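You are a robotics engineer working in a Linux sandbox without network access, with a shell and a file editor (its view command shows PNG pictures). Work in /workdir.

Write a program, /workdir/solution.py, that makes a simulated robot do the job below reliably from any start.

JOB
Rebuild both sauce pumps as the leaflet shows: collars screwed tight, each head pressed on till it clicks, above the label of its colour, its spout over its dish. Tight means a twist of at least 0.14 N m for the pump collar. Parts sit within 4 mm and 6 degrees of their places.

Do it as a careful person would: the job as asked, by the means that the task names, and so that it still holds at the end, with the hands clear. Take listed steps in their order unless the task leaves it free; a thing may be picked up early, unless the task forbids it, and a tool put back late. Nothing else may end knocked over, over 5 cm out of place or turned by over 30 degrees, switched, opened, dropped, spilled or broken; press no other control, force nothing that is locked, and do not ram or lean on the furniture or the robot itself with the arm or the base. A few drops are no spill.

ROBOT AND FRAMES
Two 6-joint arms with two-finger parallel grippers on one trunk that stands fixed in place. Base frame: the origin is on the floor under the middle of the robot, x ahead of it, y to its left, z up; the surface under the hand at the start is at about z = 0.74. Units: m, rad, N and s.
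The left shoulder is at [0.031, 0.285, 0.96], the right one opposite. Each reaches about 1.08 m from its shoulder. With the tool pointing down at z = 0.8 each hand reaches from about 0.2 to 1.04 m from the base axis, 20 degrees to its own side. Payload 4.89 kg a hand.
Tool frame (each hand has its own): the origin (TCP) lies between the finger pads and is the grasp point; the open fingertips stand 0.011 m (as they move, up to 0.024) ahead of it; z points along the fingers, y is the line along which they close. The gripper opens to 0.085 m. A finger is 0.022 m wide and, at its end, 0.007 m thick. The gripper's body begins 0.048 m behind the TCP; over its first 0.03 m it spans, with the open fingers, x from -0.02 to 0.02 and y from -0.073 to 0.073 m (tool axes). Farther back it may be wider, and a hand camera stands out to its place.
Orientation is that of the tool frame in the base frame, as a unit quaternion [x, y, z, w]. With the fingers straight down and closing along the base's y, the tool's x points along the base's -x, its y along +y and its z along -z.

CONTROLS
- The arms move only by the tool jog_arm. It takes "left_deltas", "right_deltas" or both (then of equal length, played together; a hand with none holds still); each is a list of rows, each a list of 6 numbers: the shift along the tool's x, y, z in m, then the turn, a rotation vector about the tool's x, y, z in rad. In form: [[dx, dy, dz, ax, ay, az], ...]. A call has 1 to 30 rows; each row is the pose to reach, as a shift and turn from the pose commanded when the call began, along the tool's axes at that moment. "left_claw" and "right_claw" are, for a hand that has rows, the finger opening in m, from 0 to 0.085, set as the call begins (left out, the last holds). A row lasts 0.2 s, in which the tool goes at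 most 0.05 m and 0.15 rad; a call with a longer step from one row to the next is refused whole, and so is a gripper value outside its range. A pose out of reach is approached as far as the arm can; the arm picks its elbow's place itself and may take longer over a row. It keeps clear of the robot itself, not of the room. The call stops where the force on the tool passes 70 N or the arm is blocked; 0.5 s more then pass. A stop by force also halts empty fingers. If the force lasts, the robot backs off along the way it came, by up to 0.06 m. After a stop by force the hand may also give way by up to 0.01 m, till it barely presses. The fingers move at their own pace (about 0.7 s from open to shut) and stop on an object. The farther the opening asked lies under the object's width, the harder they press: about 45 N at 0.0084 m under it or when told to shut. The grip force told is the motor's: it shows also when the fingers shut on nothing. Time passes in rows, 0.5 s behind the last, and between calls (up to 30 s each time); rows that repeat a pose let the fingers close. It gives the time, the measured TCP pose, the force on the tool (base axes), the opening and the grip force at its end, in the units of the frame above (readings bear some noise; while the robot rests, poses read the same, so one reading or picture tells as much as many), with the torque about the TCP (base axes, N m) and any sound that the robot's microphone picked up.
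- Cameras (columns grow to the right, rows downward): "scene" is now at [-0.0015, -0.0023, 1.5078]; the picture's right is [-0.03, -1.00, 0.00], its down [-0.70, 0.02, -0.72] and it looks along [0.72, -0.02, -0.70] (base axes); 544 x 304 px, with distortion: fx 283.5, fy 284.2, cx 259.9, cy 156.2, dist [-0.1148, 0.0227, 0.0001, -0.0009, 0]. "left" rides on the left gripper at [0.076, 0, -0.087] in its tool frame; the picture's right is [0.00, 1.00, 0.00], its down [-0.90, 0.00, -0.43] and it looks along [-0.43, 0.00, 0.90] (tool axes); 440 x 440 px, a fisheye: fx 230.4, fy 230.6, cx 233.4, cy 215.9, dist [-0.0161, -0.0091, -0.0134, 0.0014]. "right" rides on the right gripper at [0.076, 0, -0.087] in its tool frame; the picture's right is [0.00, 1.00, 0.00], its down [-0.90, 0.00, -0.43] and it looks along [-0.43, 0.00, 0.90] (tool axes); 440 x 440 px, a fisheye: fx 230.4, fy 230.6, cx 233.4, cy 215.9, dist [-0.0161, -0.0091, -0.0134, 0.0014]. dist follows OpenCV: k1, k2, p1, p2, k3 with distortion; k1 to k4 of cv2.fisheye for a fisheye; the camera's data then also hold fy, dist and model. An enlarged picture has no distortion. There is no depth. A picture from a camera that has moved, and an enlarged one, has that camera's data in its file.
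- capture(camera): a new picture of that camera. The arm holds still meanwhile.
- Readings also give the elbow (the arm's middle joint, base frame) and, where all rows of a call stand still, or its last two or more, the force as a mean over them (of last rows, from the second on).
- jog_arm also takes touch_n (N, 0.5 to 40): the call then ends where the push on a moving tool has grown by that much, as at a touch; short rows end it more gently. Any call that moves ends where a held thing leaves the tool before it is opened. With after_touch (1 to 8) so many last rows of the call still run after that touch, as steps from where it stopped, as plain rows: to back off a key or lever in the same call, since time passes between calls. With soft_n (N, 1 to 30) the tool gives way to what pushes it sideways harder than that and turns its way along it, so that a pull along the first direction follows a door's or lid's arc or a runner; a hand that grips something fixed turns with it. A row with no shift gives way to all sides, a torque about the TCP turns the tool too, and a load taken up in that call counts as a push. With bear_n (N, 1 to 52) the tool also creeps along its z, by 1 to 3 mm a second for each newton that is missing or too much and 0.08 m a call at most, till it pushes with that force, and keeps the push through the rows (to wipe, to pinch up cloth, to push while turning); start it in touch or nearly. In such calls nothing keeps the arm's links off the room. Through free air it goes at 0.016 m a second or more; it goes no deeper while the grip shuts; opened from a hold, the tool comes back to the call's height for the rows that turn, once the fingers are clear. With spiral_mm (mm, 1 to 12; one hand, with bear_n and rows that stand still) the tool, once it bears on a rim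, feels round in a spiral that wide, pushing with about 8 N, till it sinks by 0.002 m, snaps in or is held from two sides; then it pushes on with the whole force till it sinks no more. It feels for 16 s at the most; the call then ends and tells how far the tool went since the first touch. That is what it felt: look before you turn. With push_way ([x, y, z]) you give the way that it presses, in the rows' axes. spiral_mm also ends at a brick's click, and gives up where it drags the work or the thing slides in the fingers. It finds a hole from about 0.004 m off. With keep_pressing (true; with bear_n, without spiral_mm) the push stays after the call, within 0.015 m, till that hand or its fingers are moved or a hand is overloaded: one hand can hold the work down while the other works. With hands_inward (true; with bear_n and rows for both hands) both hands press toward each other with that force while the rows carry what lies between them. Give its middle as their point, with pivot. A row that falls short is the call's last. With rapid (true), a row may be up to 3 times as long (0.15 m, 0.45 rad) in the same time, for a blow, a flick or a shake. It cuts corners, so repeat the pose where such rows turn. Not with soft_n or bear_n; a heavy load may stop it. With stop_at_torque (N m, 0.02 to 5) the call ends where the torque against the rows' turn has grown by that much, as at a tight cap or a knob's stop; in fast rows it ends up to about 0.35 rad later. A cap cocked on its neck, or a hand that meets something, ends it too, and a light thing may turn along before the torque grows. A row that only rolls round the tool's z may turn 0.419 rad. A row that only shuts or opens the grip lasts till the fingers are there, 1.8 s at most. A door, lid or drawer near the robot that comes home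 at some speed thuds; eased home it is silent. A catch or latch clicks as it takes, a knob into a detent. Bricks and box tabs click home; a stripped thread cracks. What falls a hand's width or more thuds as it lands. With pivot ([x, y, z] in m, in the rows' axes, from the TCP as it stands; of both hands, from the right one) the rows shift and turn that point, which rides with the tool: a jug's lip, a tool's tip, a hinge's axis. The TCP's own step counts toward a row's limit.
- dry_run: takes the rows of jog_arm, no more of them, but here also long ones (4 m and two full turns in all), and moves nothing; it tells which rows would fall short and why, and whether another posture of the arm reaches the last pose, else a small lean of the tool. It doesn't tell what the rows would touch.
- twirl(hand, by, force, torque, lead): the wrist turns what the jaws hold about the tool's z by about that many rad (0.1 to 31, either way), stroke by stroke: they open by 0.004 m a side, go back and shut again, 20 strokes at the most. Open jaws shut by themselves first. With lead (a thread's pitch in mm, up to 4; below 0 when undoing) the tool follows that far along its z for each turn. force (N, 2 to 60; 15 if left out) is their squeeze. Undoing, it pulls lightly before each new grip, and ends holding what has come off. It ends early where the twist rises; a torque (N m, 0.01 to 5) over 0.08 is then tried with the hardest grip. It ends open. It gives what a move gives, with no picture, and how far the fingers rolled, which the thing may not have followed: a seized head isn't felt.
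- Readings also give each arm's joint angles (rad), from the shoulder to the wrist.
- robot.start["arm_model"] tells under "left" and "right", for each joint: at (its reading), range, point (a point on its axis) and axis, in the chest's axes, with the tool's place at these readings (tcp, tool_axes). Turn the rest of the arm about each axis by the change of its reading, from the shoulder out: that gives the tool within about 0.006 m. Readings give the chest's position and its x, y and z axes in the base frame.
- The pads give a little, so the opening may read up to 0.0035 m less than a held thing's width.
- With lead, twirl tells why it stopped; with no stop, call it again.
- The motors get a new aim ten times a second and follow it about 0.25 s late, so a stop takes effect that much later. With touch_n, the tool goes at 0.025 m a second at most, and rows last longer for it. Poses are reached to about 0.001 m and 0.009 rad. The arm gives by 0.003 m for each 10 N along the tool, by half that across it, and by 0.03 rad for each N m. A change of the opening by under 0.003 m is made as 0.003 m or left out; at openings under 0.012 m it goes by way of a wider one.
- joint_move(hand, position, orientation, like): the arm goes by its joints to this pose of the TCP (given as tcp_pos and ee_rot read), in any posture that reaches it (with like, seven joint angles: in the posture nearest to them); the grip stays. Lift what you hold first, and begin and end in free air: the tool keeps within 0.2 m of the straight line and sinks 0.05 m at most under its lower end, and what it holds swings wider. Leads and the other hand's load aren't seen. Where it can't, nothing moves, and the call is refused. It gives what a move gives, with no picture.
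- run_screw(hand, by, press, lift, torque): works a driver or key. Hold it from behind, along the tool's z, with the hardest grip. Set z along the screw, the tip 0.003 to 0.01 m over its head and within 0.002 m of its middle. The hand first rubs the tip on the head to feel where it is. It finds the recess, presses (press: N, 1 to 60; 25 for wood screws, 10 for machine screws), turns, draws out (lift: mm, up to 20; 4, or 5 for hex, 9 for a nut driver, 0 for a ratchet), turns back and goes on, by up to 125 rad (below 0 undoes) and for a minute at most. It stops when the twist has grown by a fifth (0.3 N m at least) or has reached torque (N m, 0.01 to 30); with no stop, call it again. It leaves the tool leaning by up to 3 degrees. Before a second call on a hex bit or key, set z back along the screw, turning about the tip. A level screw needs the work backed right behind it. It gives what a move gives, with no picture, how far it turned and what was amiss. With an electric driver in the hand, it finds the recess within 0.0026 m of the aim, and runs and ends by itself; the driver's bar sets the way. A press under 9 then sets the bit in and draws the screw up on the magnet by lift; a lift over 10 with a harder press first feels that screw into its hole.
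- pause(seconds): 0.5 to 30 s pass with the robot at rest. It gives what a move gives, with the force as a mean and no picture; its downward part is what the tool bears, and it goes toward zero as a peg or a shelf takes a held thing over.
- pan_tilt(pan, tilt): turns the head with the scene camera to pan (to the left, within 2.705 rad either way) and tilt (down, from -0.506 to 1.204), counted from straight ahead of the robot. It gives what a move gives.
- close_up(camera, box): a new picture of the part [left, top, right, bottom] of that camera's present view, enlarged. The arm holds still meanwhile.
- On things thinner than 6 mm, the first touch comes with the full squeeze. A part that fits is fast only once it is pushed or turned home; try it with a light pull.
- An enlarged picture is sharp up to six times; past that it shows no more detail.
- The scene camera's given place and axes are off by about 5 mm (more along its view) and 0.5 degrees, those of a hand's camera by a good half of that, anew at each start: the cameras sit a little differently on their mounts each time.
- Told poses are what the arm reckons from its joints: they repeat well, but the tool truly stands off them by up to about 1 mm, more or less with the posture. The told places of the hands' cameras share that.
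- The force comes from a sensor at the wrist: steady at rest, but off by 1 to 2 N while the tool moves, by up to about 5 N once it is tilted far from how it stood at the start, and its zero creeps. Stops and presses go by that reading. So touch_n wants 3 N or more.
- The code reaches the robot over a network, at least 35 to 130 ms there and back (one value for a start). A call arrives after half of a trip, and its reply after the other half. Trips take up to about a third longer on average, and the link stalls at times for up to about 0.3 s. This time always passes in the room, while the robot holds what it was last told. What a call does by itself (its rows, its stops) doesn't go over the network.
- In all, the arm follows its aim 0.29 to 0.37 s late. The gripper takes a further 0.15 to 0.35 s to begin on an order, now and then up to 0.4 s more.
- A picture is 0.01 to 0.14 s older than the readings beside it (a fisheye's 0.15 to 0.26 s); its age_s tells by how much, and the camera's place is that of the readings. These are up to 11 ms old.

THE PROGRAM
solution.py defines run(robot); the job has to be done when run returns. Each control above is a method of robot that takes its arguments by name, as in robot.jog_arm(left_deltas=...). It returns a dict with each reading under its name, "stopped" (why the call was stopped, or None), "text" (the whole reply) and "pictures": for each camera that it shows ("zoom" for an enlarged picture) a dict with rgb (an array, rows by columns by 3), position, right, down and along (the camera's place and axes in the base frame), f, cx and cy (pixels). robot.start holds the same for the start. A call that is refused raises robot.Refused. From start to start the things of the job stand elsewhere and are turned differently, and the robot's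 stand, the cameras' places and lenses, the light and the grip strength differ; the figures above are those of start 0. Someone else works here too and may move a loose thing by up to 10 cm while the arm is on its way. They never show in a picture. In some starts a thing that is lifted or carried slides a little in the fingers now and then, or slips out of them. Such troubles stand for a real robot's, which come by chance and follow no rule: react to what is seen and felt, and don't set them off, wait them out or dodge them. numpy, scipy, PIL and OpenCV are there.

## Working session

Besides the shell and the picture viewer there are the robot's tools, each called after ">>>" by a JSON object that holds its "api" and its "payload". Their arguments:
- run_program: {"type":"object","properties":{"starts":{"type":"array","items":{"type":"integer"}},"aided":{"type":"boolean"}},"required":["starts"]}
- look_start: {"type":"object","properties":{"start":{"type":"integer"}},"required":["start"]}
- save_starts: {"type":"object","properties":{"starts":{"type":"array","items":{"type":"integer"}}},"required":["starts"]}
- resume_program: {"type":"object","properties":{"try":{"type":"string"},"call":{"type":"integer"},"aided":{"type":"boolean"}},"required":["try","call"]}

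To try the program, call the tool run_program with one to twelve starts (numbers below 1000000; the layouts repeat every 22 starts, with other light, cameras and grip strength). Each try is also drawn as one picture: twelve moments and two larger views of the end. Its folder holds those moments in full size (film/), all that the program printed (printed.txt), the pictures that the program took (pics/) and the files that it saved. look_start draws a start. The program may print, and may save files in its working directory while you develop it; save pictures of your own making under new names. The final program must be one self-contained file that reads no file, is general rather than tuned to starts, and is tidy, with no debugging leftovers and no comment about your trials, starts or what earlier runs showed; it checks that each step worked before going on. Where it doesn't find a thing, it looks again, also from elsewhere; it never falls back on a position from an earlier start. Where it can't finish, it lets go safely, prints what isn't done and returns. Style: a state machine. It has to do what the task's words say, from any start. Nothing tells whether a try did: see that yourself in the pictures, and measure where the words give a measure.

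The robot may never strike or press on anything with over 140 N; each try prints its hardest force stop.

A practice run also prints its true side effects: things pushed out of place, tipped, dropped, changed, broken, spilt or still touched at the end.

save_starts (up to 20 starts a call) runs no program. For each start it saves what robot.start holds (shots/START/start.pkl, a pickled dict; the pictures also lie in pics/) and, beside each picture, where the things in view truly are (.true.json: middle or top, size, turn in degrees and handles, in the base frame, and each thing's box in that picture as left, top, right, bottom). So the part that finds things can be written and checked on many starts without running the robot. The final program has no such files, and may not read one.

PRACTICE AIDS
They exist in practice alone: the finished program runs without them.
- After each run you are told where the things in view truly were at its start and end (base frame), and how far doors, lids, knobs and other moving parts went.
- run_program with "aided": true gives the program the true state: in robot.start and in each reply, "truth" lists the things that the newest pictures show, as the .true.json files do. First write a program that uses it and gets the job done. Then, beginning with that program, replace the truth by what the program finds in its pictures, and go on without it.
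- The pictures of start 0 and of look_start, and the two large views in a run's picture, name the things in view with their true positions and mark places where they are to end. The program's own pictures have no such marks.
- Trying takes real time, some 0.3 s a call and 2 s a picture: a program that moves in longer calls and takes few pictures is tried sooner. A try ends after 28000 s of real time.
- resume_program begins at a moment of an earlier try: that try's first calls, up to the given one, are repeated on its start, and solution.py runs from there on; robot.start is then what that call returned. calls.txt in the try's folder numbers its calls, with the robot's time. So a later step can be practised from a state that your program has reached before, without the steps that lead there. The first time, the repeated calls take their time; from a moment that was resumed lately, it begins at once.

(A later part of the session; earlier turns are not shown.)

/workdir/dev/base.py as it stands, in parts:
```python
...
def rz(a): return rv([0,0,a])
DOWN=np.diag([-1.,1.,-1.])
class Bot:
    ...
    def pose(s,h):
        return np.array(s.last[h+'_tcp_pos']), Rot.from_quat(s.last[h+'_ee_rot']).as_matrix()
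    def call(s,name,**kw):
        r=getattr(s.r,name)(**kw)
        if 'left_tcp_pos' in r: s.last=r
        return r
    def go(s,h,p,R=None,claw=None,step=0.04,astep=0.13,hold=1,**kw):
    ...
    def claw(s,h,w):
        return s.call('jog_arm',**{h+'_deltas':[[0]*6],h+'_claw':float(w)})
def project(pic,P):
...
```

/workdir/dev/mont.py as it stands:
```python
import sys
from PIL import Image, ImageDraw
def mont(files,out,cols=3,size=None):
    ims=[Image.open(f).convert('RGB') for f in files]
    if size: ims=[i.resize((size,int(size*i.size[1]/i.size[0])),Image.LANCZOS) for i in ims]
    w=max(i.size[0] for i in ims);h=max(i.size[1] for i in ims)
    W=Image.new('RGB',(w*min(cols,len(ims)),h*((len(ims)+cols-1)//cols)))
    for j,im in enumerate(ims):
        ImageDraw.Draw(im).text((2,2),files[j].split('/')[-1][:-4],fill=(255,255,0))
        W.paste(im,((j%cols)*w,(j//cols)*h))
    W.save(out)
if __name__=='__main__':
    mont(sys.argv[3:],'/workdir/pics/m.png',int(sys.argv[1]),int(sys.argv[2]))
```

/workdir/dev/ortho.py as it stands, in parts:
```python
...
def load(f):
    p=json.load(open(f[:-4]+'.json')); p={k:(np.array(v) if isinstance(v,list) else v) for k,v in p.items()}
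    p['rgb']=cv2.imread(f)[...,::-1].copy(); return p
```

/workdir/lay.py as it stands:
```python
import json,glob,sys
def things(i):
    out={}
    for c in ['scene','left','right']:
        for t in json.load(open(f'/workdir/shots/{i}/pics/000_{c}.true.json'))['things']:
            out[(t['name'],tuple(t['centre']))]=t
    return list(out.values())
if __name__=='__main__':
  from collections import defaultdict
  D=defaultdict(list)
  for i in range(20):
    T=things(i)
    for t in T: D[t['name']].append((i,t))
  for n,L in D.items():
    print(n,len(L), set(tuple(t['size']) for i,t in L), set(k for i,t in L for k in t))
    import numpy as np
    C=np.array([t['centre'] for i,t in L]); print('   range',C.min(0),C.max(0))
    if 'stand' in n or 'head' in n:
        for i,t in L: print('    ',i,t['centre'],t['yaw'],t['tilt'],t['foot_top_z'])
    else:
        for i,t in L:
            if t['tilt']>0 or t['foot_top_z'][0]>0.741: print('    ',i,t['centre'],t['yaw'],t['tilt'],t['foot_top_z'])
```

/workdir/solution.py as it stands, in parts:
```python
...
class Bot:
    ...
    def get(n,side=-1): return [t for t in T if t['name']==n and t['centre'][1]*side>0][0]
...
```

```bash
cd /workdir; grep -v "^     twin\|^     drip\|^     pump lid" runs/007_start1/printed.txt | cut -c1-330 | head -75; python3 dev/mont.py 3 0 runs/007_start1/pics/*zoom.png
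```

```text
grip 10.8 [0.6324, -0.1778, 0.767] [-0.8, -0.2, 1.3] [0.01, -0.14, -0.02] 0.0511 45.6 None []
above 17.2 [0.7433, -0.2009, 0.7903] [-0.3, -0.1, 1.0] [0.02, -0.07, 0.0] 0.0511 46.5 None []
down want [ 0.7437 -0.2019  0.775 ] 18.8 [0.742, -0.2023, 0.7793] [-0.8, 0.2, 1.7] [-0.03, -0.04, -0.02] 0.0511 46.1 stopped in row 5 (right hand): the force on the tool changed by as much as was asked; the commanded pose now lies on the row's line, as far along as the tool got ["stopped in row 5 (right hand): the force on the t
open 20.1 [0.742, -0.2023, 0.7793] [-0.4, 0.1, 1.2] [-0.02, -0.06, -0.01] 0.0605 0.2 None []
grip 29.5 [0.8966, -0.375, 0.776] [-1.3, -0.4, 1.2] [-0.04, -0.2, -0.03] 0.0479 45.7 None []
above 36.8 [0.8445, -0.1945, 0.8932] [-1.1, 0.2, -0.7] [-0.03, -0.17, -0.01] 0.0479 46.4 None []
down want [ 0.8444 -0.1938  0.873 ] 38.8 [0.8444, -0.1943, 0.8735] [-0.8, -0.3, -0.5] [-0.04, -0.11, 0.03] 0.0479 45.6 stopped in row 6 (right hand): the force on the tool changed by as much as was asked; the commanded pose now lies on the row's line, as far along as the tool got ["stopped in row 6 (right hand): the force on the
open 40.1 [0.8445, -0.1943, 0.8737] [-0.7, 0.0, 1.1] [-0.01, -0.12, 0.0] 0.0605 0.0 None []
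grip 50.1 [1.0269, -0.4262, 0.8593] [-0.2, 1.4, 2.5] [-0.19, 0.03, -0.11] 0.0295 47.0 None []
above 57.7 [0.8443, -0.1937, 0.975] [-0.3, 1.6, 0.6] [-0.22, 0.0, -0.15] 0.0295 46.9 None []
down want [ 0.8444 -0.1938  0.8755] 62.7 [0.8444, -0.1937, 0.8804] [-0.8, 1.4, 1.1] [-0.16, -0.12, -0.11] 0.0295 46.9 stopped in row 22 (right hand): the force on the tool changed by as much as was asked; the commanded pose now lies on the row's line, as far along as the tool got ["stopped in row 22 (right hand): the force on th
open 64.0 [0.8444, -0.1937, 0.8804] [-0.9, 1.3, 0.8] [-0.15, -0.09, -0.11] 0.0454 0.0 None []
     pump barrel [0.0563 0.0386 0.082 ] 4.0 0 {'foot_top_z': [0.761, 0.883]}
grip 72.2 [0.7925, -0.3346, 0.7659] [-1.2, -0.4, 0.7] [0.05, -0.19, -0.02] 0.0158 46.9 None []
above 78.1 [0.8446, -0.1941, 0.9142] [-1.3, 0.3, 0.6] [-0.08, -0.21, -0.01] 0.0158 46.6 None []
down want [ 0.8444 -0.1938  0.9045] 79.8 [0.8445, -0.1932, 0.9074] [-1.1, -0.2, 1.8] [0.01, -0.2, -0.02] 0.0158 47.1 stopped in row 3 (right hand): the force on the tool changed by as much as was asked; the commanded pose now lies on the row's line, as far along as the tool got ["stopped in row 3 (right hand): the force on the t
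open 81.3 [0.8445, -0.1932, 0.9074] [-1.1, 0.0, 1.6] [-0.02, -0.19, -0.02] 0.0252 0.1 None ['heard: thud']
grip 90.2 [0.8432, -0.5808, 0.8002] [-1.3, 0.0, 1.2] [-0.01, -0.23, 0.02] 0.022 17.9 None []
above 97.5 [0.845, -0.1927, 0.9501] [-0.8, 0.1, 0.6] [-0.06, -0.14, -0.02] 0.022 17.4 None []
down want [ 0.8444 -0.1938  0.9045] 100.6 [0.844, -0.1944, 0.9073] [-1.4, 0.2, 1.5] [-0.01, -0.21, 0.0] 0.022 17.4 stopped in row 11 (right hand): the force on the tool changed by as much as was asked; the commanded pose now lies on the row's line, as far along as the tool got ["stopped in row 11 (right hand): the force on the t
open 102.0 [0.844, -0.1944, 0.9072] [-1.0, 0.3, 0.4] [-0.06, -0.14, -0.01] 0.0324 0.1 None []
     pump barrel [0.0563 0.0386 0.082 ] 4.0 0 {'foot_top_z': [0.761, 0.883]}
     valve ball [0.0553 0.0387 0.035 ] -147.0 13 {'foot_top_z': [0.765, 0.785]}
     pump spring [0.0552 0.0377 0.07  ] 151.0 0 {'foot_top_z': [0.785, 0.835]}
grip 111.6 [0.7059, -0.5815, 0.8359] [-1.8, 0.2, 1.0] [-0.06, -0.3, 0.01] 0.0119 47.0 None []
above 119.0 [0.8446, -0.1936, 0.9838] [-1.7, -0.1, 0.3] [-0.01, -0.24, -0.01] 0.0119 47.0 None []
down want [ 0.8444 -0.1938  0.9235] 122.3 [0.8442, -0.1938, 0.9307] [-0.9, 0.2, 2.1] [-0.02, -0.22, 0.0] 0.0119 46.3 stopped in row 14 (right hand): the force on the tool changed by as much as was asked; the commanded pose now lies on the row's line, as far along as the tool got ["stopped in row 14 (right hand): the force on the
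open 123.7 [0.8442, -0.1938, 0.9307] [-1.2, -0.1, 1.1] [0.0, -0.22, 0.0] 0.0223 0.1 None []
     pump barrel [0.0563 0.0386 0.082 ] 4.0 0 {'foot_top_z': [0.761, 0.883]}
     valve ball [0.0553 0.0387 0.035 ] -147.0 13 {'foot_top_z': [0.765, 0.785]}
     pump spring [0.0552 0.0377 0.07  ] 152.0 0 {'foot_top_z': [0.785, 0.835]}
     pump piston [0.0563 0.0386 0.139 ] 146.0 0 {'foot_top_z': [0.835, 0.924]}
grip 132.6 [0.7113, -0.3413, 0.7662] [-0.9, 0.0, 0.9] [-0.02, -0.14, -0.03] 0.0421 46.3 None []
above 138.9 [0.8447, -0.1938, 0.9625] [-1.3, 0.2, 0.8] [-0.04, -0.21, 0.0] 0.0421 45.9 None []
down want [ 0.8444 -0.1938  0.8925] 142.6 [0.8442, -0.1939, 0.9039] [-1.0, 0.5, 1.6] [-0.06, -0.19, 0.0] 0.0421 46.1 stopped in row 15 (right hand): the force on the tool changed by as much as was asked; the commanded pose now lies on the row's line, as far along as the tool got ["stopped in row 15 (right hand): the force on the
     pump barrel [0.0563 0.0386 0.082 ] 4.0 0 {'foot_top_z': [0.761, 0.883]}
     valve ball [0.0572 0.0375 0.035 ] -147.0 5 {'foot_top_z': [0.766, 0.784]}
     pump spring [0.0552 0.0377 0.07  ] 151.0 0 {'foot_top_z': [0.785, 0.835]}
     pump piston [0.0563 0.0386 0.14  ] 146.0 0 {'foot_top_z': [0.835, 0.924]}
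     pump collar [0.0563 0.0386 0.146 ] -172.0 0 {'foot_top_z': [0.878, 0.895]}
twirl 186.4 [0.8442, -0.1932, 0.8986] [-1.1, 0.2, 1.1] [-0.05, -0.18, -0.01] 0.0616 0.1 None ['fingers rolled: 12.008', 'strokes: 5']
     pump barrel [0.0552 0.0377 0.082 ] 1.0 0 {'foot_top_z': [0.761, 0.883]}
     valve ball [0.0562 0.0376 0.035 ] -150.0 5 {'foot_top_z': [0.766, 0.784]}
     pump spring [0.0551 0.0367 0.07  ] 149.0 0 {'foot_top_z': [0.785, 0.835]}
     pump piston [0.0562 0.0376 0.139 ] 143.0 0 {'foot_top_z': [0.835, 0.924]}
     pump collar [0.0552 0.0377 0.141 ] -137.0 0 {'foot_top_z': [0.872, 0.889]}
twirl 223.2 [0.8438, -0.1935, 0.8978] [-1.1, 0.0, 1.4] [-0.01, -0.18, -0.03] 0.0616 0.0 the twist at the wrist rose to the torque asked for ['fingers rolled: 3.683', 'strokes: 4', 'stopped: the twist at the wrist rose to the torque asked for']
     pump barrel [0.0551 0.0367 0.082 ] 2.0 0 {'foot_top_z': [0.761, 0.883]}
     valve ball [0.0561 0.0366 0.035 ] -149.0 5 {'foot_top_z': [0.766, 0.784]}
     pump spring [0.055  0.0357 0.07  ] 149.0 0 {'foot_top_z': [0.785, 0.835]}
     pump piston [0.0561 0.0366 0.139 ] 143.0 0 {'foot_top_z': [0.835, 0.924]}
     pump collar [0.0551 0.0367 0.139 ] 6.0 0 {'foot_top_z': [0.87, 0.887]}
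grip 235.1 [0.6213, -0.4122, 0.7936] [-1.6, 0.0, 1.0] [-0.03, -0.25, -0.01] 0.0396 46.5 None []
above 248.0 [0.8364, -0.2041, 0.9992] [-1.4, 0.3, 0.9] [-0.04, -0.25, -0.01] 0.0396 46.5 None ['right hand out of reach, approached as far as the arm can: row 1 (row 1: joint 6 at its end (1 is at the shoulder); short by 0.017 m and 0.105 rad)']
down want [ 0.8444 -0.1938  0.9185] 249.7 [0.8381, -0.204, 0.979] [-1.2, 0.5, 0.8] [-0.09, -0.18, -0.02] 0.0396 46.5 None ['right hand out of reach, approached as far as the arm can: row 5 (row 5: joint 6 at its end (1 is at the shoulder); short by 0.006 m and 0.035 rad)']
press 251.0 [0.8382, -0.204, 0.9776] [-1.5, 0.1, 4.5] [-0.03, -0.19, -0.02] 0.0396 46.4 None []
press 252.3 [0.8384, -0.2039, 0.9776] [-2.0, -0.1, 10.1] [0.01, -0.17, 0.0] 0.0396 46.6 None []
press 253.7 [0.8387, -0.2038, 0.9776] [-2.9, -0.4, 15.0] [0.07, -0.19, -0.01] 0.0396 46.7 None []
press 255.1 [0.8389, -0.2038, 0.9776] [-3.8, -0.4, 18.8] [0.06, -0.17, 0.0] 0.0396 47.1 None []
press 256.4 [0.839, -0.2036, 0.9776] [-4.4, -0.5, 24.0] [0.11, -0.11, 0.01] 0.0396 46.6 None []
press 257.7 [0.839, -0.2041, 0.9775] [-4.9, 0.4, 29.1] [0.2, -0.03, 0.02] 0.0396 46.7 None []
press 259.1 [0.8391, -0.2038, 0.9775] [-5.3, -0.5, 34.5] [0.2, 0.0, 0.02] 0.0396 47.2 None []
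press 260.4 [0.8392, -0.204, 0.9769] [-3.9, -1.9, 37.9] [0.19, -0.08, 0.0] 0.0396 46.9 None []
press 261.7 [0.8381, -0.2061, 0.9726] [-7.8, -7.2, 38.5] [0.01, -0.15, 0.01] 0.04 47.0 None []
press 263.1 [0.8382, -0.2067, 0.9701] [-8.0, -6.7, 38.7] [0.13, -0.04, 0.06] 0.04 46.2 None []
press 264.4 [0.8389, -0.2075, 0.9671] [-7.6, -7.7, 38.8] [0.0, -0.04, 0.05] 0.0403 46.9 None []
press 265.7 [0.8383, -0.2042, 0.9575] [-7.8, -2.1, 25.9] [0.49, -0.19, 0.11] 0.0403 46.7 None []
press 267.1 [0.8384, -0.2042, 0.9573] [-8.9, -2.4, 30.6] [0.64, -0.16, 0.15] 0.0403 47.0 None []
press 268.4 [0.8381, -0.204, 0.9571] [-9.8, -2.6, 35.3] [0.74, -0.13, 0.18] 0.0403 46.7 None []
     pump barrel [0.0592 0.0374 0.085 ] 3.0 10 {'foot_top_z': [0.762, 0.889]}
     valve ball [0.0661 0.0358 0.039 ] -151.0 26 {'foot_top_z': [0.767, 0.791]}
     pump spring [0.0611 0.0362 0.074 ] 151.0 10 {'foot_top_z': [0.786, 0.841]}
     pump piston [0.0493 0.0392 0.142 ] 143.0 11 {'foot_top_z': [0.835, 0.929]}
     pump collar [0.0503 0.0391 0.141 ] 7.0 10 {'foot_top_z': [0.869, 0.894]}
open 271.1 [0.8391, -0.2044, 0.9577] [-1.3, 0.5, 0.9] [-0.08, -0.21, -0.02] 0.0608 0.0 None []
```

View /workdir/pics/m.png

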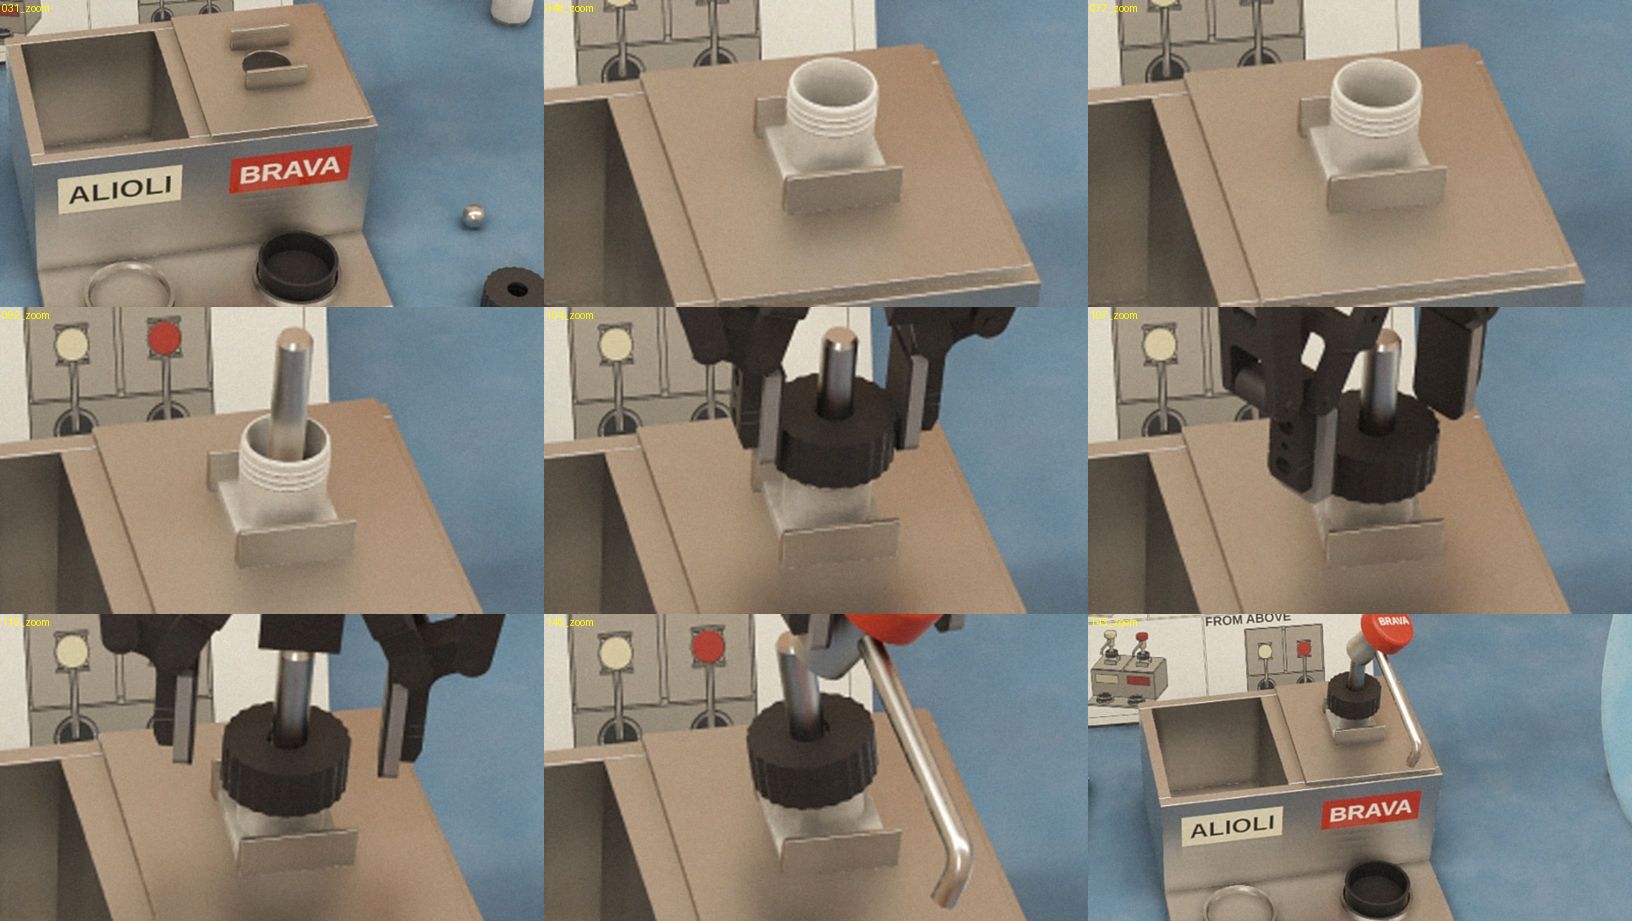

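```bash
cd /workdir
grep -n "23[0-9]\.[0-9] s" runs/007_start1/calls.txt | cut -c1-120
cat > dev/ex5.py <<'EOF'
def run(robot):
    b=Bot(robot); h='right'
    t0=time.time()
    def st(tag,r=None):
        r=r or b.last
        extra=[l[:100] for l in r['text'].split('\n') if not l.startswith(('left','right_','chest','head pan','time','right joints'))]
        print(tag,round(time.time()-t0,1),r['time_s'],r[h+'_tcp_pos'],r[h+'_contact_force'],r[h+'_wrist_torque'],r[h+'_grip_width'],r[h+'_gripper_force'],extra)
    SR=rz(math.radians(-85.4)); So=np.array([0.802,-0.141,0.74])
    def sp(x,y,z): return So+SR@np.array([x,y,z])
    def shot(P,rad=0.05):
        pic=dict(robot.start['pictures']['scene']) if 'scene' in robot.start.get('pictures',{}) else robot.capture(camera='scene')['pictures']['scene']
        u=project(pic,P); w=rad/np.linalg.norm(pic['position']-P)*pic['f']
        r=robot.close_up(camera='scene',box=[float(u[0]-w*1.8),float(u[1]-w),float(u[0]+w*1.8),float(u[1]+w)])
        print('shot',round(time.time()-t0,1))
        for t in r['truth']:
            if np.linalg.norm((np.array(t['centre'])-So)[:2])<0.14: print('    ',t['name'],np.round(SR.T@(np.array(t['centre'])-So),4),t['yaw'],t['tilt'],t['foot_top_z'])
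    st('start')
    p,R=b.pose(h)
    b.go(h,[p[0],p[1],1.0]); st('up')
    R=rz(math.radians(-175.4))@DOWN
    b.go(h,[0.8,-0.3,1.0],rz(math.radians(150))@DOWN); st('turn')
    g=sp(0.0555,0.0373,0.184+0.053+0.01)
    b.go(h,np.r_[g[:2],1.0],R); b.go(h,g,R); b.go(h,g,R);st('above')
    shot(sp(0.056,0.038,0.18))
    b.go(h,g-[0,0,0.04],R,step=0.003,touch_n=4); st('touch')
    shot(sp(0.056,0.038,0.18))
    for i in range(22):
        b.call('jog_arm',right_deltas=[[0,0,0.0015,0,0,0]]*3); st('press')
        if b.last['right_contact_force'][2]>50: break
    shot(sp(0.056,0.038,0.18))
    b.claw(h,0.06); st('open'); b.go(h,b.pose(h)[0]+[0,0,0.1])
    shot(sp(0.056,0.0,0.1),0.12)
    # push test of the stand
    R=rz(math.radians(4.6))@DOWN
    g=sp(-0.056,-0.022,0.105+0.005)
    R=rz(math.radians(94.6))@DOWN
    b.go(h,b.pose(h)[0],rz(math.radians(120))@DOWN)
    b.go(h,np.r_[g[:2],1.05],R,claw=0.04); b.go(h,g,R); b.claw(h,0.0); st('hold wall')
    for i in range(8):
        b.go(h,b.pose(h)[0]+[-0.01,0,0],R,step=0.005); st('drag')
    shot(sp(0.056,0.0,0.1),0.12)
    b.claw(h,0.04); b.go(h,b.pose(h)[0]+[0,0,0.15])
EOF
cat dev/base.py dev/ex5.py > solution.py
```

```text
90:90 231.3 s jog_arm
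91:91 232.9 s jog_arm
92:92 235.1 s jog_arm
93:93 237.2 s jog_arm
```

>>> {"api": "resume_program", "payload": {"try": "007_start1", "call": 92, "aided": true}}

```text
start 1: the program ran to its end; ended at 307 s after 54 calls; force stops 0; side effects: none; picture: runs/008_start1/film.png
truly, at the start (base frame, m): twin pump stand middle [0.802, -0.141, 0.792], turned -85.0 degrees; pump lid middle [0.864, 0.089, 0.753], turned 79.0 degrees; pump barrel middle [0.997, 0.254, 0.801], turned 33.0 degrees; valve ball middle [0.925, 0.272, 0.748], turned -168.0 degrees; pump spring middle [0.741, 0.199, 0.773], turned -4.0 degrees; pump piston middle [0.635, 0.171, 0.784], turned -14.0 degrees; drip dish middle [0.632, -0.178, 0.748], turned -28.0 degrees; pump lid middle [0.897, -0.375, 0.753], turned 24.0 degrees; pump barrel middle [1.027, -0.426, 0.801], turned -20.0 degrees; valve ball middle [0.793, -0.335, 0.748], turned -150.0 degrees; pump spring middle [0.843, -0.58, 0.765], turned 130.0 degrees; pump piston middle [0.706, -0.582, 0.785], turned 141.0 degrees; drip dish middle [0.629, 0.018, 0.748], turned -167.0 degrees; pump collar middle [0.88, 0.344, 0.748], turned 131.0 degrees; cream pump head middle [0.725, 0.347, 0.763], turned -154.0 degrees; pump collar middle [0.712, -0.342, 0.748], turned -177.0 degrees
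truly, at the end (base frame, m): twin pump stand middle [0.731, -0.14, 0.792], turned -85.0 degrees; pump lid middle [0.864, 0.089, 0.753], turned 79.0 degrees; pump barrel middle [0.997, 0.254, 0.801], turned 33.0 degrees; pump spring middle [0.741, 0.199, 0.773], turned -4.0 degrees; pump piston middle [0.635, 0.171, 0.784], turned -14.0 degrees; drip dish middle [0.671, -0.202, 0.76], turned -23.0 degrees; pump lid middle [0.773, -0.191, 0.851], turned 95.0 degrees; pump barrel middle [0.774, -0.19, 0.822], turned 4.0 degrees; valve ball middle [0.773, -0.191, 0.775], turned -148.0 degrees; pump spring middle [0.773, -0.189, 0.81], turned 151.0 degrees; pump piston middle [0.774, -0.19, 0.879], turned 145.0 degrees; drip dish middle [0.629, 0.018, 0.748], turned -167.0 degrees; pump collar middle [0.88, 0.344, 0.748], turned 131.0 degrees; cream pump head middle [0.725, 0.347, 0.763], turned -154.0 degrees; pump collar middle [0.774, -0.19, 0.879], turned 8.0 degrees; red pump head middle [0.732, -0.193, 0.933], turned -86.0 degrees
917, 0.9632] [-2.9, -0.4, 43.4] [-0.14, -0.11, -0.02] 0.0396 46.6 []
shot 74.3
     twin pump stand [0.    0.    0.052] -85.0 0 [0.74, 0.845]
     drip dish [ 0.057  -0.0648  0.02  ] -24.0 0 [0.752, 0.769]
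     pump lid [0.0561 0.0366 0.111 ] 94.0 0 [0.838, 0.864]
     pump barrel [0.0551 0.0367 0.082 ] 2.0 0 [0.761, 0.883]
     valve ball [0.0561 0.0366 0.035 ] -149.0 6 [0.766, 0.784]
     pump spring [0.0541 0.0368 0.07  ] 149.0 0 [0.785, 0.835]
     pump piston [0.0542 0.0378 0.139 ] 143.0 0 [0.835, 0.924]
     pump collar [0.0551 0.0367 0.139 ] 6.0 0 [0.87, 0.887]
open 78.4 279.8 [0.8448, -0.192, 0.9637] [-1.5, 0.9, 1.0] [-0.14, -0.25, -0.01] 0.0601 0.0 []
shot 80.3
     twin pump stand [0.    0.    0.052] -85.0 0 [0.74, 0.845]
     drip dish [ 0.057  -0.0648  0.02  ] -24.0 0 [0.752, 0.769]
     pump lid [0.0561 0.0366 0.111 ] 94.0 0 [0.838, 0.864]
     pump barrel [0.0552 0.0377 0.082 ] 2.0 0 [0.761, 0.883]
     valve ball [0.0561 0.0366 0.035 ] -149.0 6 [0.766, 0.784]
     pump spring [0.0541 0.0368 0.07  ] 149.0 0 [0.785, 0.835]
     pump piston [0.0552 0.0377 0.139 ] 143.0 0 [0.835, 0.924]
     pump collar [0.0552 0.0377 0.139 ] 6.0 0 [0.87, 0.887]
hold wall 87.3 290.0 [0.7726, -0.0868, 0.8493] [-11.2, -1.9, 2.8] [0.03, -0.05, 0.09] 0.0086 46.4 []
drag 93.1 291.6 [0.7698, -0.0872, 0.849] [13.4, 0.2, 1.2] [-0.02, -0.22, 0.2] 0.0086 46.7 []
drag 98.9 293.1 [0.7601, -0.0874, 0.8491] [14.9, 0.5, 1.1] [-0.11, -0.23, 0.91] 0.0094 46.6 []
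drag 104.0 294.6 [0.7505, -0.0875, 0.8493] [14.9, 0.2, 0.9] [-0.09, -0.4, 0.91] 0.0094 46.6 []
drag 109.5 296.1 [0.7394, -0.0868, 0.8494] [12.6, 0.1, 1.2] [0.07, -0.3, 0.78] 0.0094 46.9 []
drag 114.9 297.7 [0.7299, -0.0868, 0.8494] [13.6, -1.0, 0.8] [-0.34, -0.54, 0.61] 0.0094 46.5 []
drag 120.7 299.2 [0.72, -0.0863, 0.8496] [13.8, -2.9, 0.7] [-0.02, -0.51, 0.88] 0.0094 46.9 []
drag 126.0 300.7 [0.7102, -0.0862, 0.8498] [13.8, 0.4, 0.8] [-0.35, -0.56, 0.94] 0.0094 46.7 []
drag 132.2 302.6 [0.7, -0.0857, 0.8497] [14.2, 0.3, 1.0] [0.05, -0.48, 1.06] 0.0094 46.8 []
shot 134.3
     twin pump stand [-0.0067 -0.0707  0.052 ] -85.0 0 [0.74, 0.845]
     pump lid [ 0.0475 -0.0329  0.111 ] 95.0 0 [0.838, 0.864]
     pump barrel [ 0.0466 -0.0318  0.082 ] 4.0 0 [0.761, 0.883]
     valve ball [ 0.0475 -0.0329  0.035 ] -148.0 8 [0.766, 0.784]
     pump spring [ 0.0455 -0.0328  0.07  ] 151.0 0 [0.785, 0.835]
     pump piston [ 0.0466 -0.0318  0.139 ] 145.0 0 [0.835, 0.924]
     pump collar [ 0.0466 -0.0318  0.139 ] 8.0 0 [0.87, 0.887]
```

```bash
cd /workdir; grep -v "^     " runs/008_start1/printed.txt | cut -c1-200 | head -34; python3 dev/mont.py 3 0 runs/008_start1/pics/*zoom.png
```

```text
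start 0.0 235.1 [0.6212, -0.4121, 0.7937] [-1.6, 0.0, 1.0] [-0.03, -0.25, -0.01] 0.0396 46.4 []
up 2.0 237.2 [0.6211, -0.412, 1.0005] [-1.3, -0.3, 0.1] [0.01, -0.2, -0.03] 0.0396 47.2 []
turn 4.7 240.1 [0.7995, -0.299, 0.9992] [-1.8, 0.1, 0.0] [-0.03, -0.29, -0.02] 0.0396 46.5 []
above 10.3 243.9 [0.8423, -0.194, 0.9923] [-1.5, 0.2, 0.9] [-0.05, -0.25, -0.01] 0.0396 46.6 ['right hand out of reach, approached as far as the arm can: row 1 (row 1: joint 6 at its end (1 is at']
shot 11.9
touch 16.6 246.8 [0.8423, -0.1918, 0.9715] [-2.1, 0.3, 0.3] [-0.07, -0.31, 0.02] 0.0396 46.1 ['right hand out of reach, approached as far as the arm can: row 10 (row 10: joint 6 at its end (1 is ', 's
shot 17.9
press 19.8 248.5 [0.8424, -0.1919, 0.9714] [-2.1, 0.1, 3.5] [-0.04, -0.34, 0.01] 0.0396 46.8 []
press 22.7 250.0 [0.8424, -0.1919, 0.9714] [-1.8, 0.2, 5.8] [-0.07, -0.29, 0.02] 0.0396 46.0 []
press 24.9 251.3 [0.8424, -0.1919, 0.9711] [-1.8, 0.0, 8.8] [-0.06, -0.28, 0.0] 0.0396 46.7 []
press 27.3 252.8 [0.8428, -0.1919, 0.9706] [-2.0, -0.2, 10.5] [-0.03, -0.28, 0.02] 0.0396 46.8 []
press 29.7 254.1 [0.8429, -0.1921, 0.9698] [-1.6, 0.1, 11.4] [-0.08, -0.23, 0.01] 0.0396 47.3 []
press 32.0 255.4 [0.843, -0.1921, 0.9697] [-1.8, 0.0, 12.9] [-0.07, -0.24, 0.01] 0.0396 46.9 []
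press 34.3 256.8 [0.8428, -0.192, 0.9692] [-1.8, -0.1, 15.7] [-0.06, -0.21, 0.01] 0.0396 46.8 []
press 36.8 258.1 [0.843, -0.1919, 0.9689] [-2.2, 0.1, 17.9] [-0.11, -0.22, 0.0] 0.0396 47.1 []
press 39.6 259.4 [0.8432, -0.1918, 0.9688] [-2.5, -0.2, 19.9] [-0.06, -0.23, 0.0] 0.0396 46.7 []
press 42.4 260.8 [0.8433, -0.1918, 0.9683] [-2.3, -0.3, 21.8] [-0.09, -0.18, 0.0] 0.0396 46.1 []
press 45.4 262.1 [0.8436, -0.1918, 0.9679] [-2.7, -0.7, 24.6] [-0.12, -0.15, -0.01] 0.0396 46.5 []
press 48.0 263.5 [0.8431, -0.1918, 0.9675] [-2.1, -0.6, 25.6] [-0.11, -0.19, 0.01] 0.0396 46.7 []
press 50.4 264.8 [0.843, -0.1917, 0.9675] [-1.9, -0.7, 28.4] [-0.12, -0.16, 0.02] 0.0396 46.9 []
press 52.8 266.2 [0.8436, -0.1918, 0.9674] [-3.1, -0.8, 30.0] [-0.16, -0.15, -0.01] 0.0396 47.1 []
press 55.7 267.7 [0.8433, -0.1916, 0.9638] [-1.9, -0.4, 26.2] [-0.11, -0.2, -0.02] 0.0396 47.1 ['heard: snap']
press 58.3 269.0 [0.8432, -0.1916, 0.9638] [-1.7, -0.8, 28.1] [-0.09, -0.18, -0.01] 0.0396 46.7 []
press 60.8 270.4 [0.8434, -0.1917, 0.9637] [-2.1, 0.4, 31.3] [-0.19, -0.15, -0.01] 0.0396 46.5 []
press 63.0 271.7 [0.8434, -0.1916, 0.9637] [-2.4, 0.0, 33.2] [-0.2, -0.17, -0.01] 0.0396 47.1 []
press 65.1 273.1 [0.8434, -0.1917, 0.9637] [-2.1, 0.4, 36.6] [-0.16, -0.14, -0.02] 0.0396 46.9 []
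press 67.2 274.4 [0.8436, -0.1917, 0.9637] [-2.4, 0.1, 38.4] [-0.17, -0.14, -0.03] 0.0396 46.2 []
press 69.7 275.7 [0.8437, -0.1918, 0.9632] [-2.4, 1.2, 41.7] [-0.09, -0.17, 0.0] 0.0396 47.2 []
press 72.9 277.1 [0.844, -0.1917, 0.9632] [-2.9, -0.4, 43.4] [-0.14, -0.11, -0.02] 0.0396 46.6 []
shot 74.3
open 78.4 279.8 [0.8448, -0.192, 0.9637] [-1.5, 0.9, 1.0] [-0.14, -0.25, -0.01] 0.0601 0.0 []
shot 80.3
hold wall 87.3 290.0 [0.7726, -0.0868, 0.8493] [-11.2, -1.9, 2.8] [0.03, -0.05, 0.09] 0.0086 46.4 []
drag 93.1 291.6 [0.7698, -0.0872, 0.849] [13.4, 0.2, 1.2] [-0.02, -0.22, 0.2] 0.0086 46.7 []
```

View /workdir/pics/m.png

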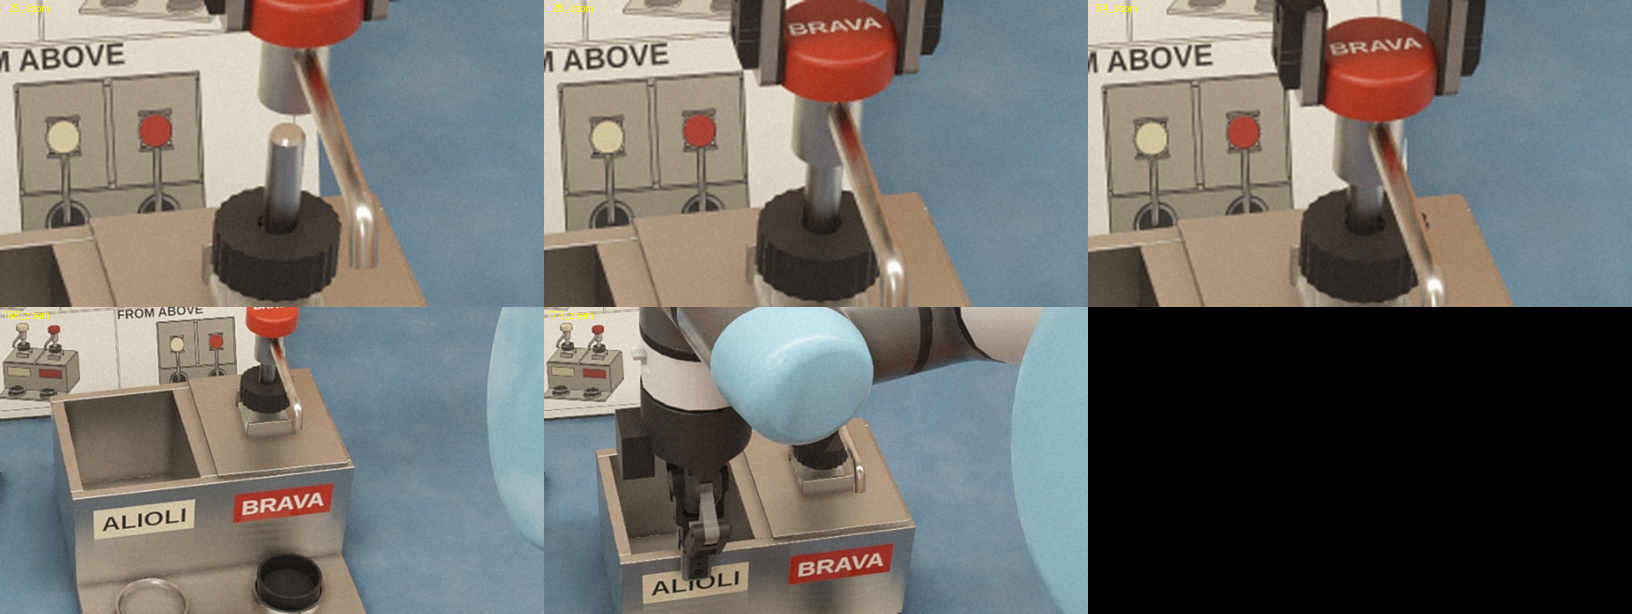

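```bash
cd /workdir
mkdir -p src; cat > src/a_geom.py <<'EOF'
import math

import cv2
import numpy as np
from scipy.spatial.transform import Rotation

MM = 0.001
UP = np.array([0.0, 0.0, 1.0])
HANDS = ("left", "right")


# ---------------------------------------------------------------------------------------------
# Rigid poses, as 4 x 4 matrices
# ---------------------------------------------------------------------------------------------

def pose(shift=(0, 0, 0), turn=(0, 0, 0)):
    out = np.eye(4)
    out[:3, :3] = cv2.Rodrigues(np.asarray(turn, float))[0]
    out[:3, 3] = shift
    return out


def frame(origin, x, y, z):
    out = np.eye(4)
    out[:3] = np.column_stack([x, y, z, origin])
    return out


def turn_x(angle):
    return pose(turn=(angle, 0, 0))


def turn_y(angle):
    return pose(turn=(0, angle, 0))


def turn_z(angle):
    return pose(turn=(0, 0, angle))


def lift(height):
    return pose((0, 0, height))


def inverse(at):
    out = np.eye(4)
    out[:3, :3] = at[:3, :3].T
    out[:3, 3] = -at[:3, 3] @ at[:3, :3]
    return out


def place(at, points):
    return np.asarray(points, float) @ at[:3, :3].T + at[:3, 3]


def local(at, points):
    return (np.asarray(points, float) - at[:3, 3]) @ at[:3, :3]


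def rotation_vector(at):
    return Rotation.from_matrix(at[:3, :3]).as_rotvec()


def length(vectors):
    return np.linalg.norm(vectors, axis=-1)


def unit(vectors):
    return vectors / (length(vectors)[..., None] + 1e-12)


def wrap(angle, period=2 * math.pi):
    return (angle + period / 2) % period - period / 2


def heading(at):
    return math.atan2(at[1, 0], at[0, 0])


def lean(at):
    return math.acos(min(1.0, max(-1.0, at[2, 2])))


def between(start, end):
    """The smallest rotation that carries one direction into another."""
    axis = np.cross(start, end)
    return pose(turn=unit(axis) * math.atan2(length(axis), np.dot(start, end)))


def turned_about(point, turn):
    return pose(point) @ turn @ pose(-np.asarray(point))


POINTING_DOWN = turn_y(math.pi)


# ---------------------------------------------------------------------------------------------
# Arm kinematics
# ---------------------------------------------------------------------------------------------

class Kinematics:
    """Closed-form inverse kinematics, elbow up. The left arm is the right one's mirror image."""

    def __init__(self, model, chest):
        point, axis = np.array(model["point"]), np.array(model["axis"])
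        self.mirror = np.array([1.0, math.copysign(1.0, axis[0, 2]), 1.0])
        self.base = point[0] + chest
        self.range = np.array(model["range"])[[0, 1, 3, 4, 5, 6]]
        self.upper = length(np.cross(point[3] - point[1], axis[1]))
        self.fore = length(np.cross(point[4] - point[3], axis[1]))
        self.link = abs((point[6] - point[5]) @ axis[5])
        self.offset = abs((point[5] - point[0]) @ axis[1])
        self.hand = abs((np.array(model["tcp"]) - point[5]) @ axis[6])

    def solve(self, tool):
        """Joint angles and the wrist's two bends for a tool pose, or None out of reach."""
        m = self.mirror
        x, z = tool[:3, 0] * m, tool[:3, 2] * m
        wx, wy, wz = (tool[:3, 3] - self.base) * m - self.hand * z
        radius = math.hypot(wx, wy)
        if radius < 2 * self.offset:
            return None
        pan = math.atan2(wy, wx) - math.asin(self.offset / radius)
        c, s = math.cos(pan), math.sin(pan)
        bend = math.acos(min(1.0, max(-1.0, c * z[1] - s * z[0])))
        pitch = math.atan2(-c * z[0] - s * z[1], -z[2])
        link = np.array([c * math.cos(pitch), s * math.cos(pitch), -math.sin(pitch)])
        out = c * wx + s * wy - self.link * math.cos(pitch)
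        up = wz - self.link * link[2]
        cosine = (out ** 2 + up ** 2 - self.upper ** 2 - self.fore ** 2) / (2 * self.upper * self.fore)
        if abs(cosine) > 1:
            return None
        elbow = math.acos(cosine)
        raised = math.atan2(out, up) - math.atan2(self.fore * math.sin(elbow), self.upper + self.fore * cosine)
        across = (link[1] * z[2] - link[2] * z[1], link[2] * z[0] - link[0] * z[2], link[0] * z[1] - link[1] * z[0])
        roll = math.atan2(x @ across, -x @ link)
        return np.array([pan, raised, elbow, raised + elbow - pitch, bend, roll])

    def reaches(self, tool, elbow=0.25):
        joints = self.solve(tool)
        return (joints is not None and joints[2] >= elbow and 0.5 < joints[4] < math.pi - 0.5
                and bool(np.all((joints > self.range[:, 0] + 0.08) & (joints < self.range[:, 1] - 0.08))))
EOF
cat > dev/reach.py <<'EOF'
import sys,pickle; sys.path[:0]=['/workdir/src','/workdir']
from a_geom import *
from lay import things
for i in range(20):
    s=pickle.load(open(f'/workdir/shots/{i}/start.pkl','rb'))
    K={h:Kinematics(s['arm_model'][h],np.array(s['chest position'])) for h in HANDS}
    if i<2:
      for h in HANDS:
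        T=np.eye(4);T[:3,:3]=Rotation.from_quat(s[h+'_ee_rot']).as_matrix();T[:3,3]=s[h+'_tcp_pos']
        k=K[h];print(k.solve(T).round(3),s[h+'_joint angles'],k.base,np.round([k.upper,k.fore,k.link,k.offset,k.hand],4))
    def need(p):
        best=(99,None)
        for h in HANDS:
            d=np.array(p)-K[h].base; a=math.atan2(d[1],d[0])
            for t in range(0,80,5):
                T=pose(p)@turn_z(a)@turn_y(-math.radians(t))@POINTING_DOWN
                if K[h].reaches(T,0.2): best=min(best,(t,h[0])); break
        return best
    out=[]
    for t in things(i):
        c=np.array(t['centre'])
        if 'stand' in t['name']:
            S=pose([c[0],c[1],0.74])@turn_z(math.radians(t['yaw']))
            for sx in(-1,1):
                for nm,z in(('collar',0.175),('over',0.25)):
                    p=place(S,[sx*.056,.038,z]); ex=0
                    while need(p-[ex,0,0])[0]>0: ex+=0.005
                    if ex: out.append(f'{nm}{sx}:{ex*1000:.0f}mm')
            continue
        p=c.copy(); p[2]=t['foot_top_z'][1]+0.005
        if 'head' in t['name']: p[:2]+=0.042*np.array([-math.sin(math.radians(t['yaw'])),math.cos(math.radians(t['yaw']))])
        n=need(p)
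        if n[0]>0: out.append(f"{t['name'].split()[-1]}{n}"+(f"yaw{t['yaw']:.0f}@{c[:2]}" if 'lid' in t['name'] else '')+('LYING' if t['tilt']>30 else ''))
    print(i,' '.join(out))
D=pickle.load(open('/workdir/runs/006_start1/ex3.pkl','rb'))
for d in D[2::4]:
  s=d['last']
  for h in HANDS:
        T=np.eye(4);T[:3,:3]=Rotation.from_quat(s[h+'_ee_rot']).as_matrix();T[:3,3]=s[h+'_tcp_pos']
        if d is D[2] or d is D[22]: print(K[h].solve(T).round(3),s[h+'_joint angles'])
EOF
python3 dev/reach.py
```

```text
[0.21  0.052 1.674 1.723 1.57  0.208] [0.209, 0.051, 0.0, 1.676, 1.724, 1.569, 0.208] [0.0599 0.42   0.9601] [0.425  0.3919 0.1    0.134  0.2421]
[0.017 0.157 1.609 1.766 1.571 0.017] [0.017, 0.157, 0.0, 1.607, 1.766, 1.571, 0.017] [ 0.0599 -0.42    0.9601] [0.425  0.392  0.1001 0.134  0.2421]
0 lid(5, 'l')yaw162@[0.972 0.196]
[0.113 0.294 1.463 1.756 1.571 0.113] [0.113, 0.295, 0.0, 1.461, 1.756, 1.571, 0.113] [0.0601 0.42   0.9601] [0.425  0.3921 0.1    0.134  0.242 ]
[-0.313  0.062  1.671  1.732  1.571 -0.313] [-0.312, 0.063, 0.0, 1.67, 1.733, 1.571, -0.312] [ 0.0601 -0.42    0.9601] [0.425  0.392  0.1    0.134  0.2421]
1 barrel(10, 'l') barrel(15, 'r')
2 barrel(15, 'l') piston(15, 'l') piston(5, 'r')
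3 collar-1:10mm over-1:35mm
4 collar1:35mm over1:60mm spring(25, 'r')
5 over-1:5mm over1:20mm lid(15, 'r')yaw-74@[ 1.02  -0.244]
6 over-1:15mm collar1:15mm over1:40mm spring(35, 'l') lid(5, 'r')yaw-6@[ 0.962 -0.182] spring(20, 'r')
7 over-1:5mm piston(5, 'l')
8 collar-1:30mm over-1:55mm collar1:95mm over1:120mm piston(5, 'l')
9 barrel(15, 'r') spring(15, 'l')
10 over-1:5mm over1:5mm spring(5, 'l')
11 over-1:25mm lid(5, 'l')yaw82@[0.924 0.098] barrel(25, 'l') ball(5, 'l')
12 collar1:70mm over1:95mm lid(10, 'l')yaw13@[0.977 0.13 ] spring(45, 'r')
13 collar-1:5mm over-1:30mm
14 collar1:45mm over1:70mm barrel(20, 'r') piston(15, 'r')
15 collar1:60mm over1:85mm barrel(5, 'l') spring(5, 'l') piston(30, 'r')
16 collar-1:55mm over-1:80mm collar(40, 'l')
17 collar-1:35mm over-1:60mm over1:15mm lid(5, 'l')yaw162@[0.998 0.359]
18 collar-1:95mm over-1:120mm over1:10mm piston(25, 'r')
19 collar-1:85mm over-1:110mm
[0.427 0.265 1.445 1.709 1.571 0.427] [0.426, 0.265, 0.0, 1.443, 1.709, 1.571, 0.428]
[-0.066  0.114  2.004  1.981  0.445 -1.72 ] [-0.065, 0.115, 0.0, 2.004, 1.979, 0.445, -1.721]
[0.48  0.148 1.638 2.055 1.702 0.464] [0.48, 0.148, 0.0, 1.637, 2.054, 1.703, 0.463]
[-0.066  0.114  2.005  1.981  0.445 -1.72 ] [-0.065, 0.115, 0.0, 2.004, 1.979, 0.445, -1.721]
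```

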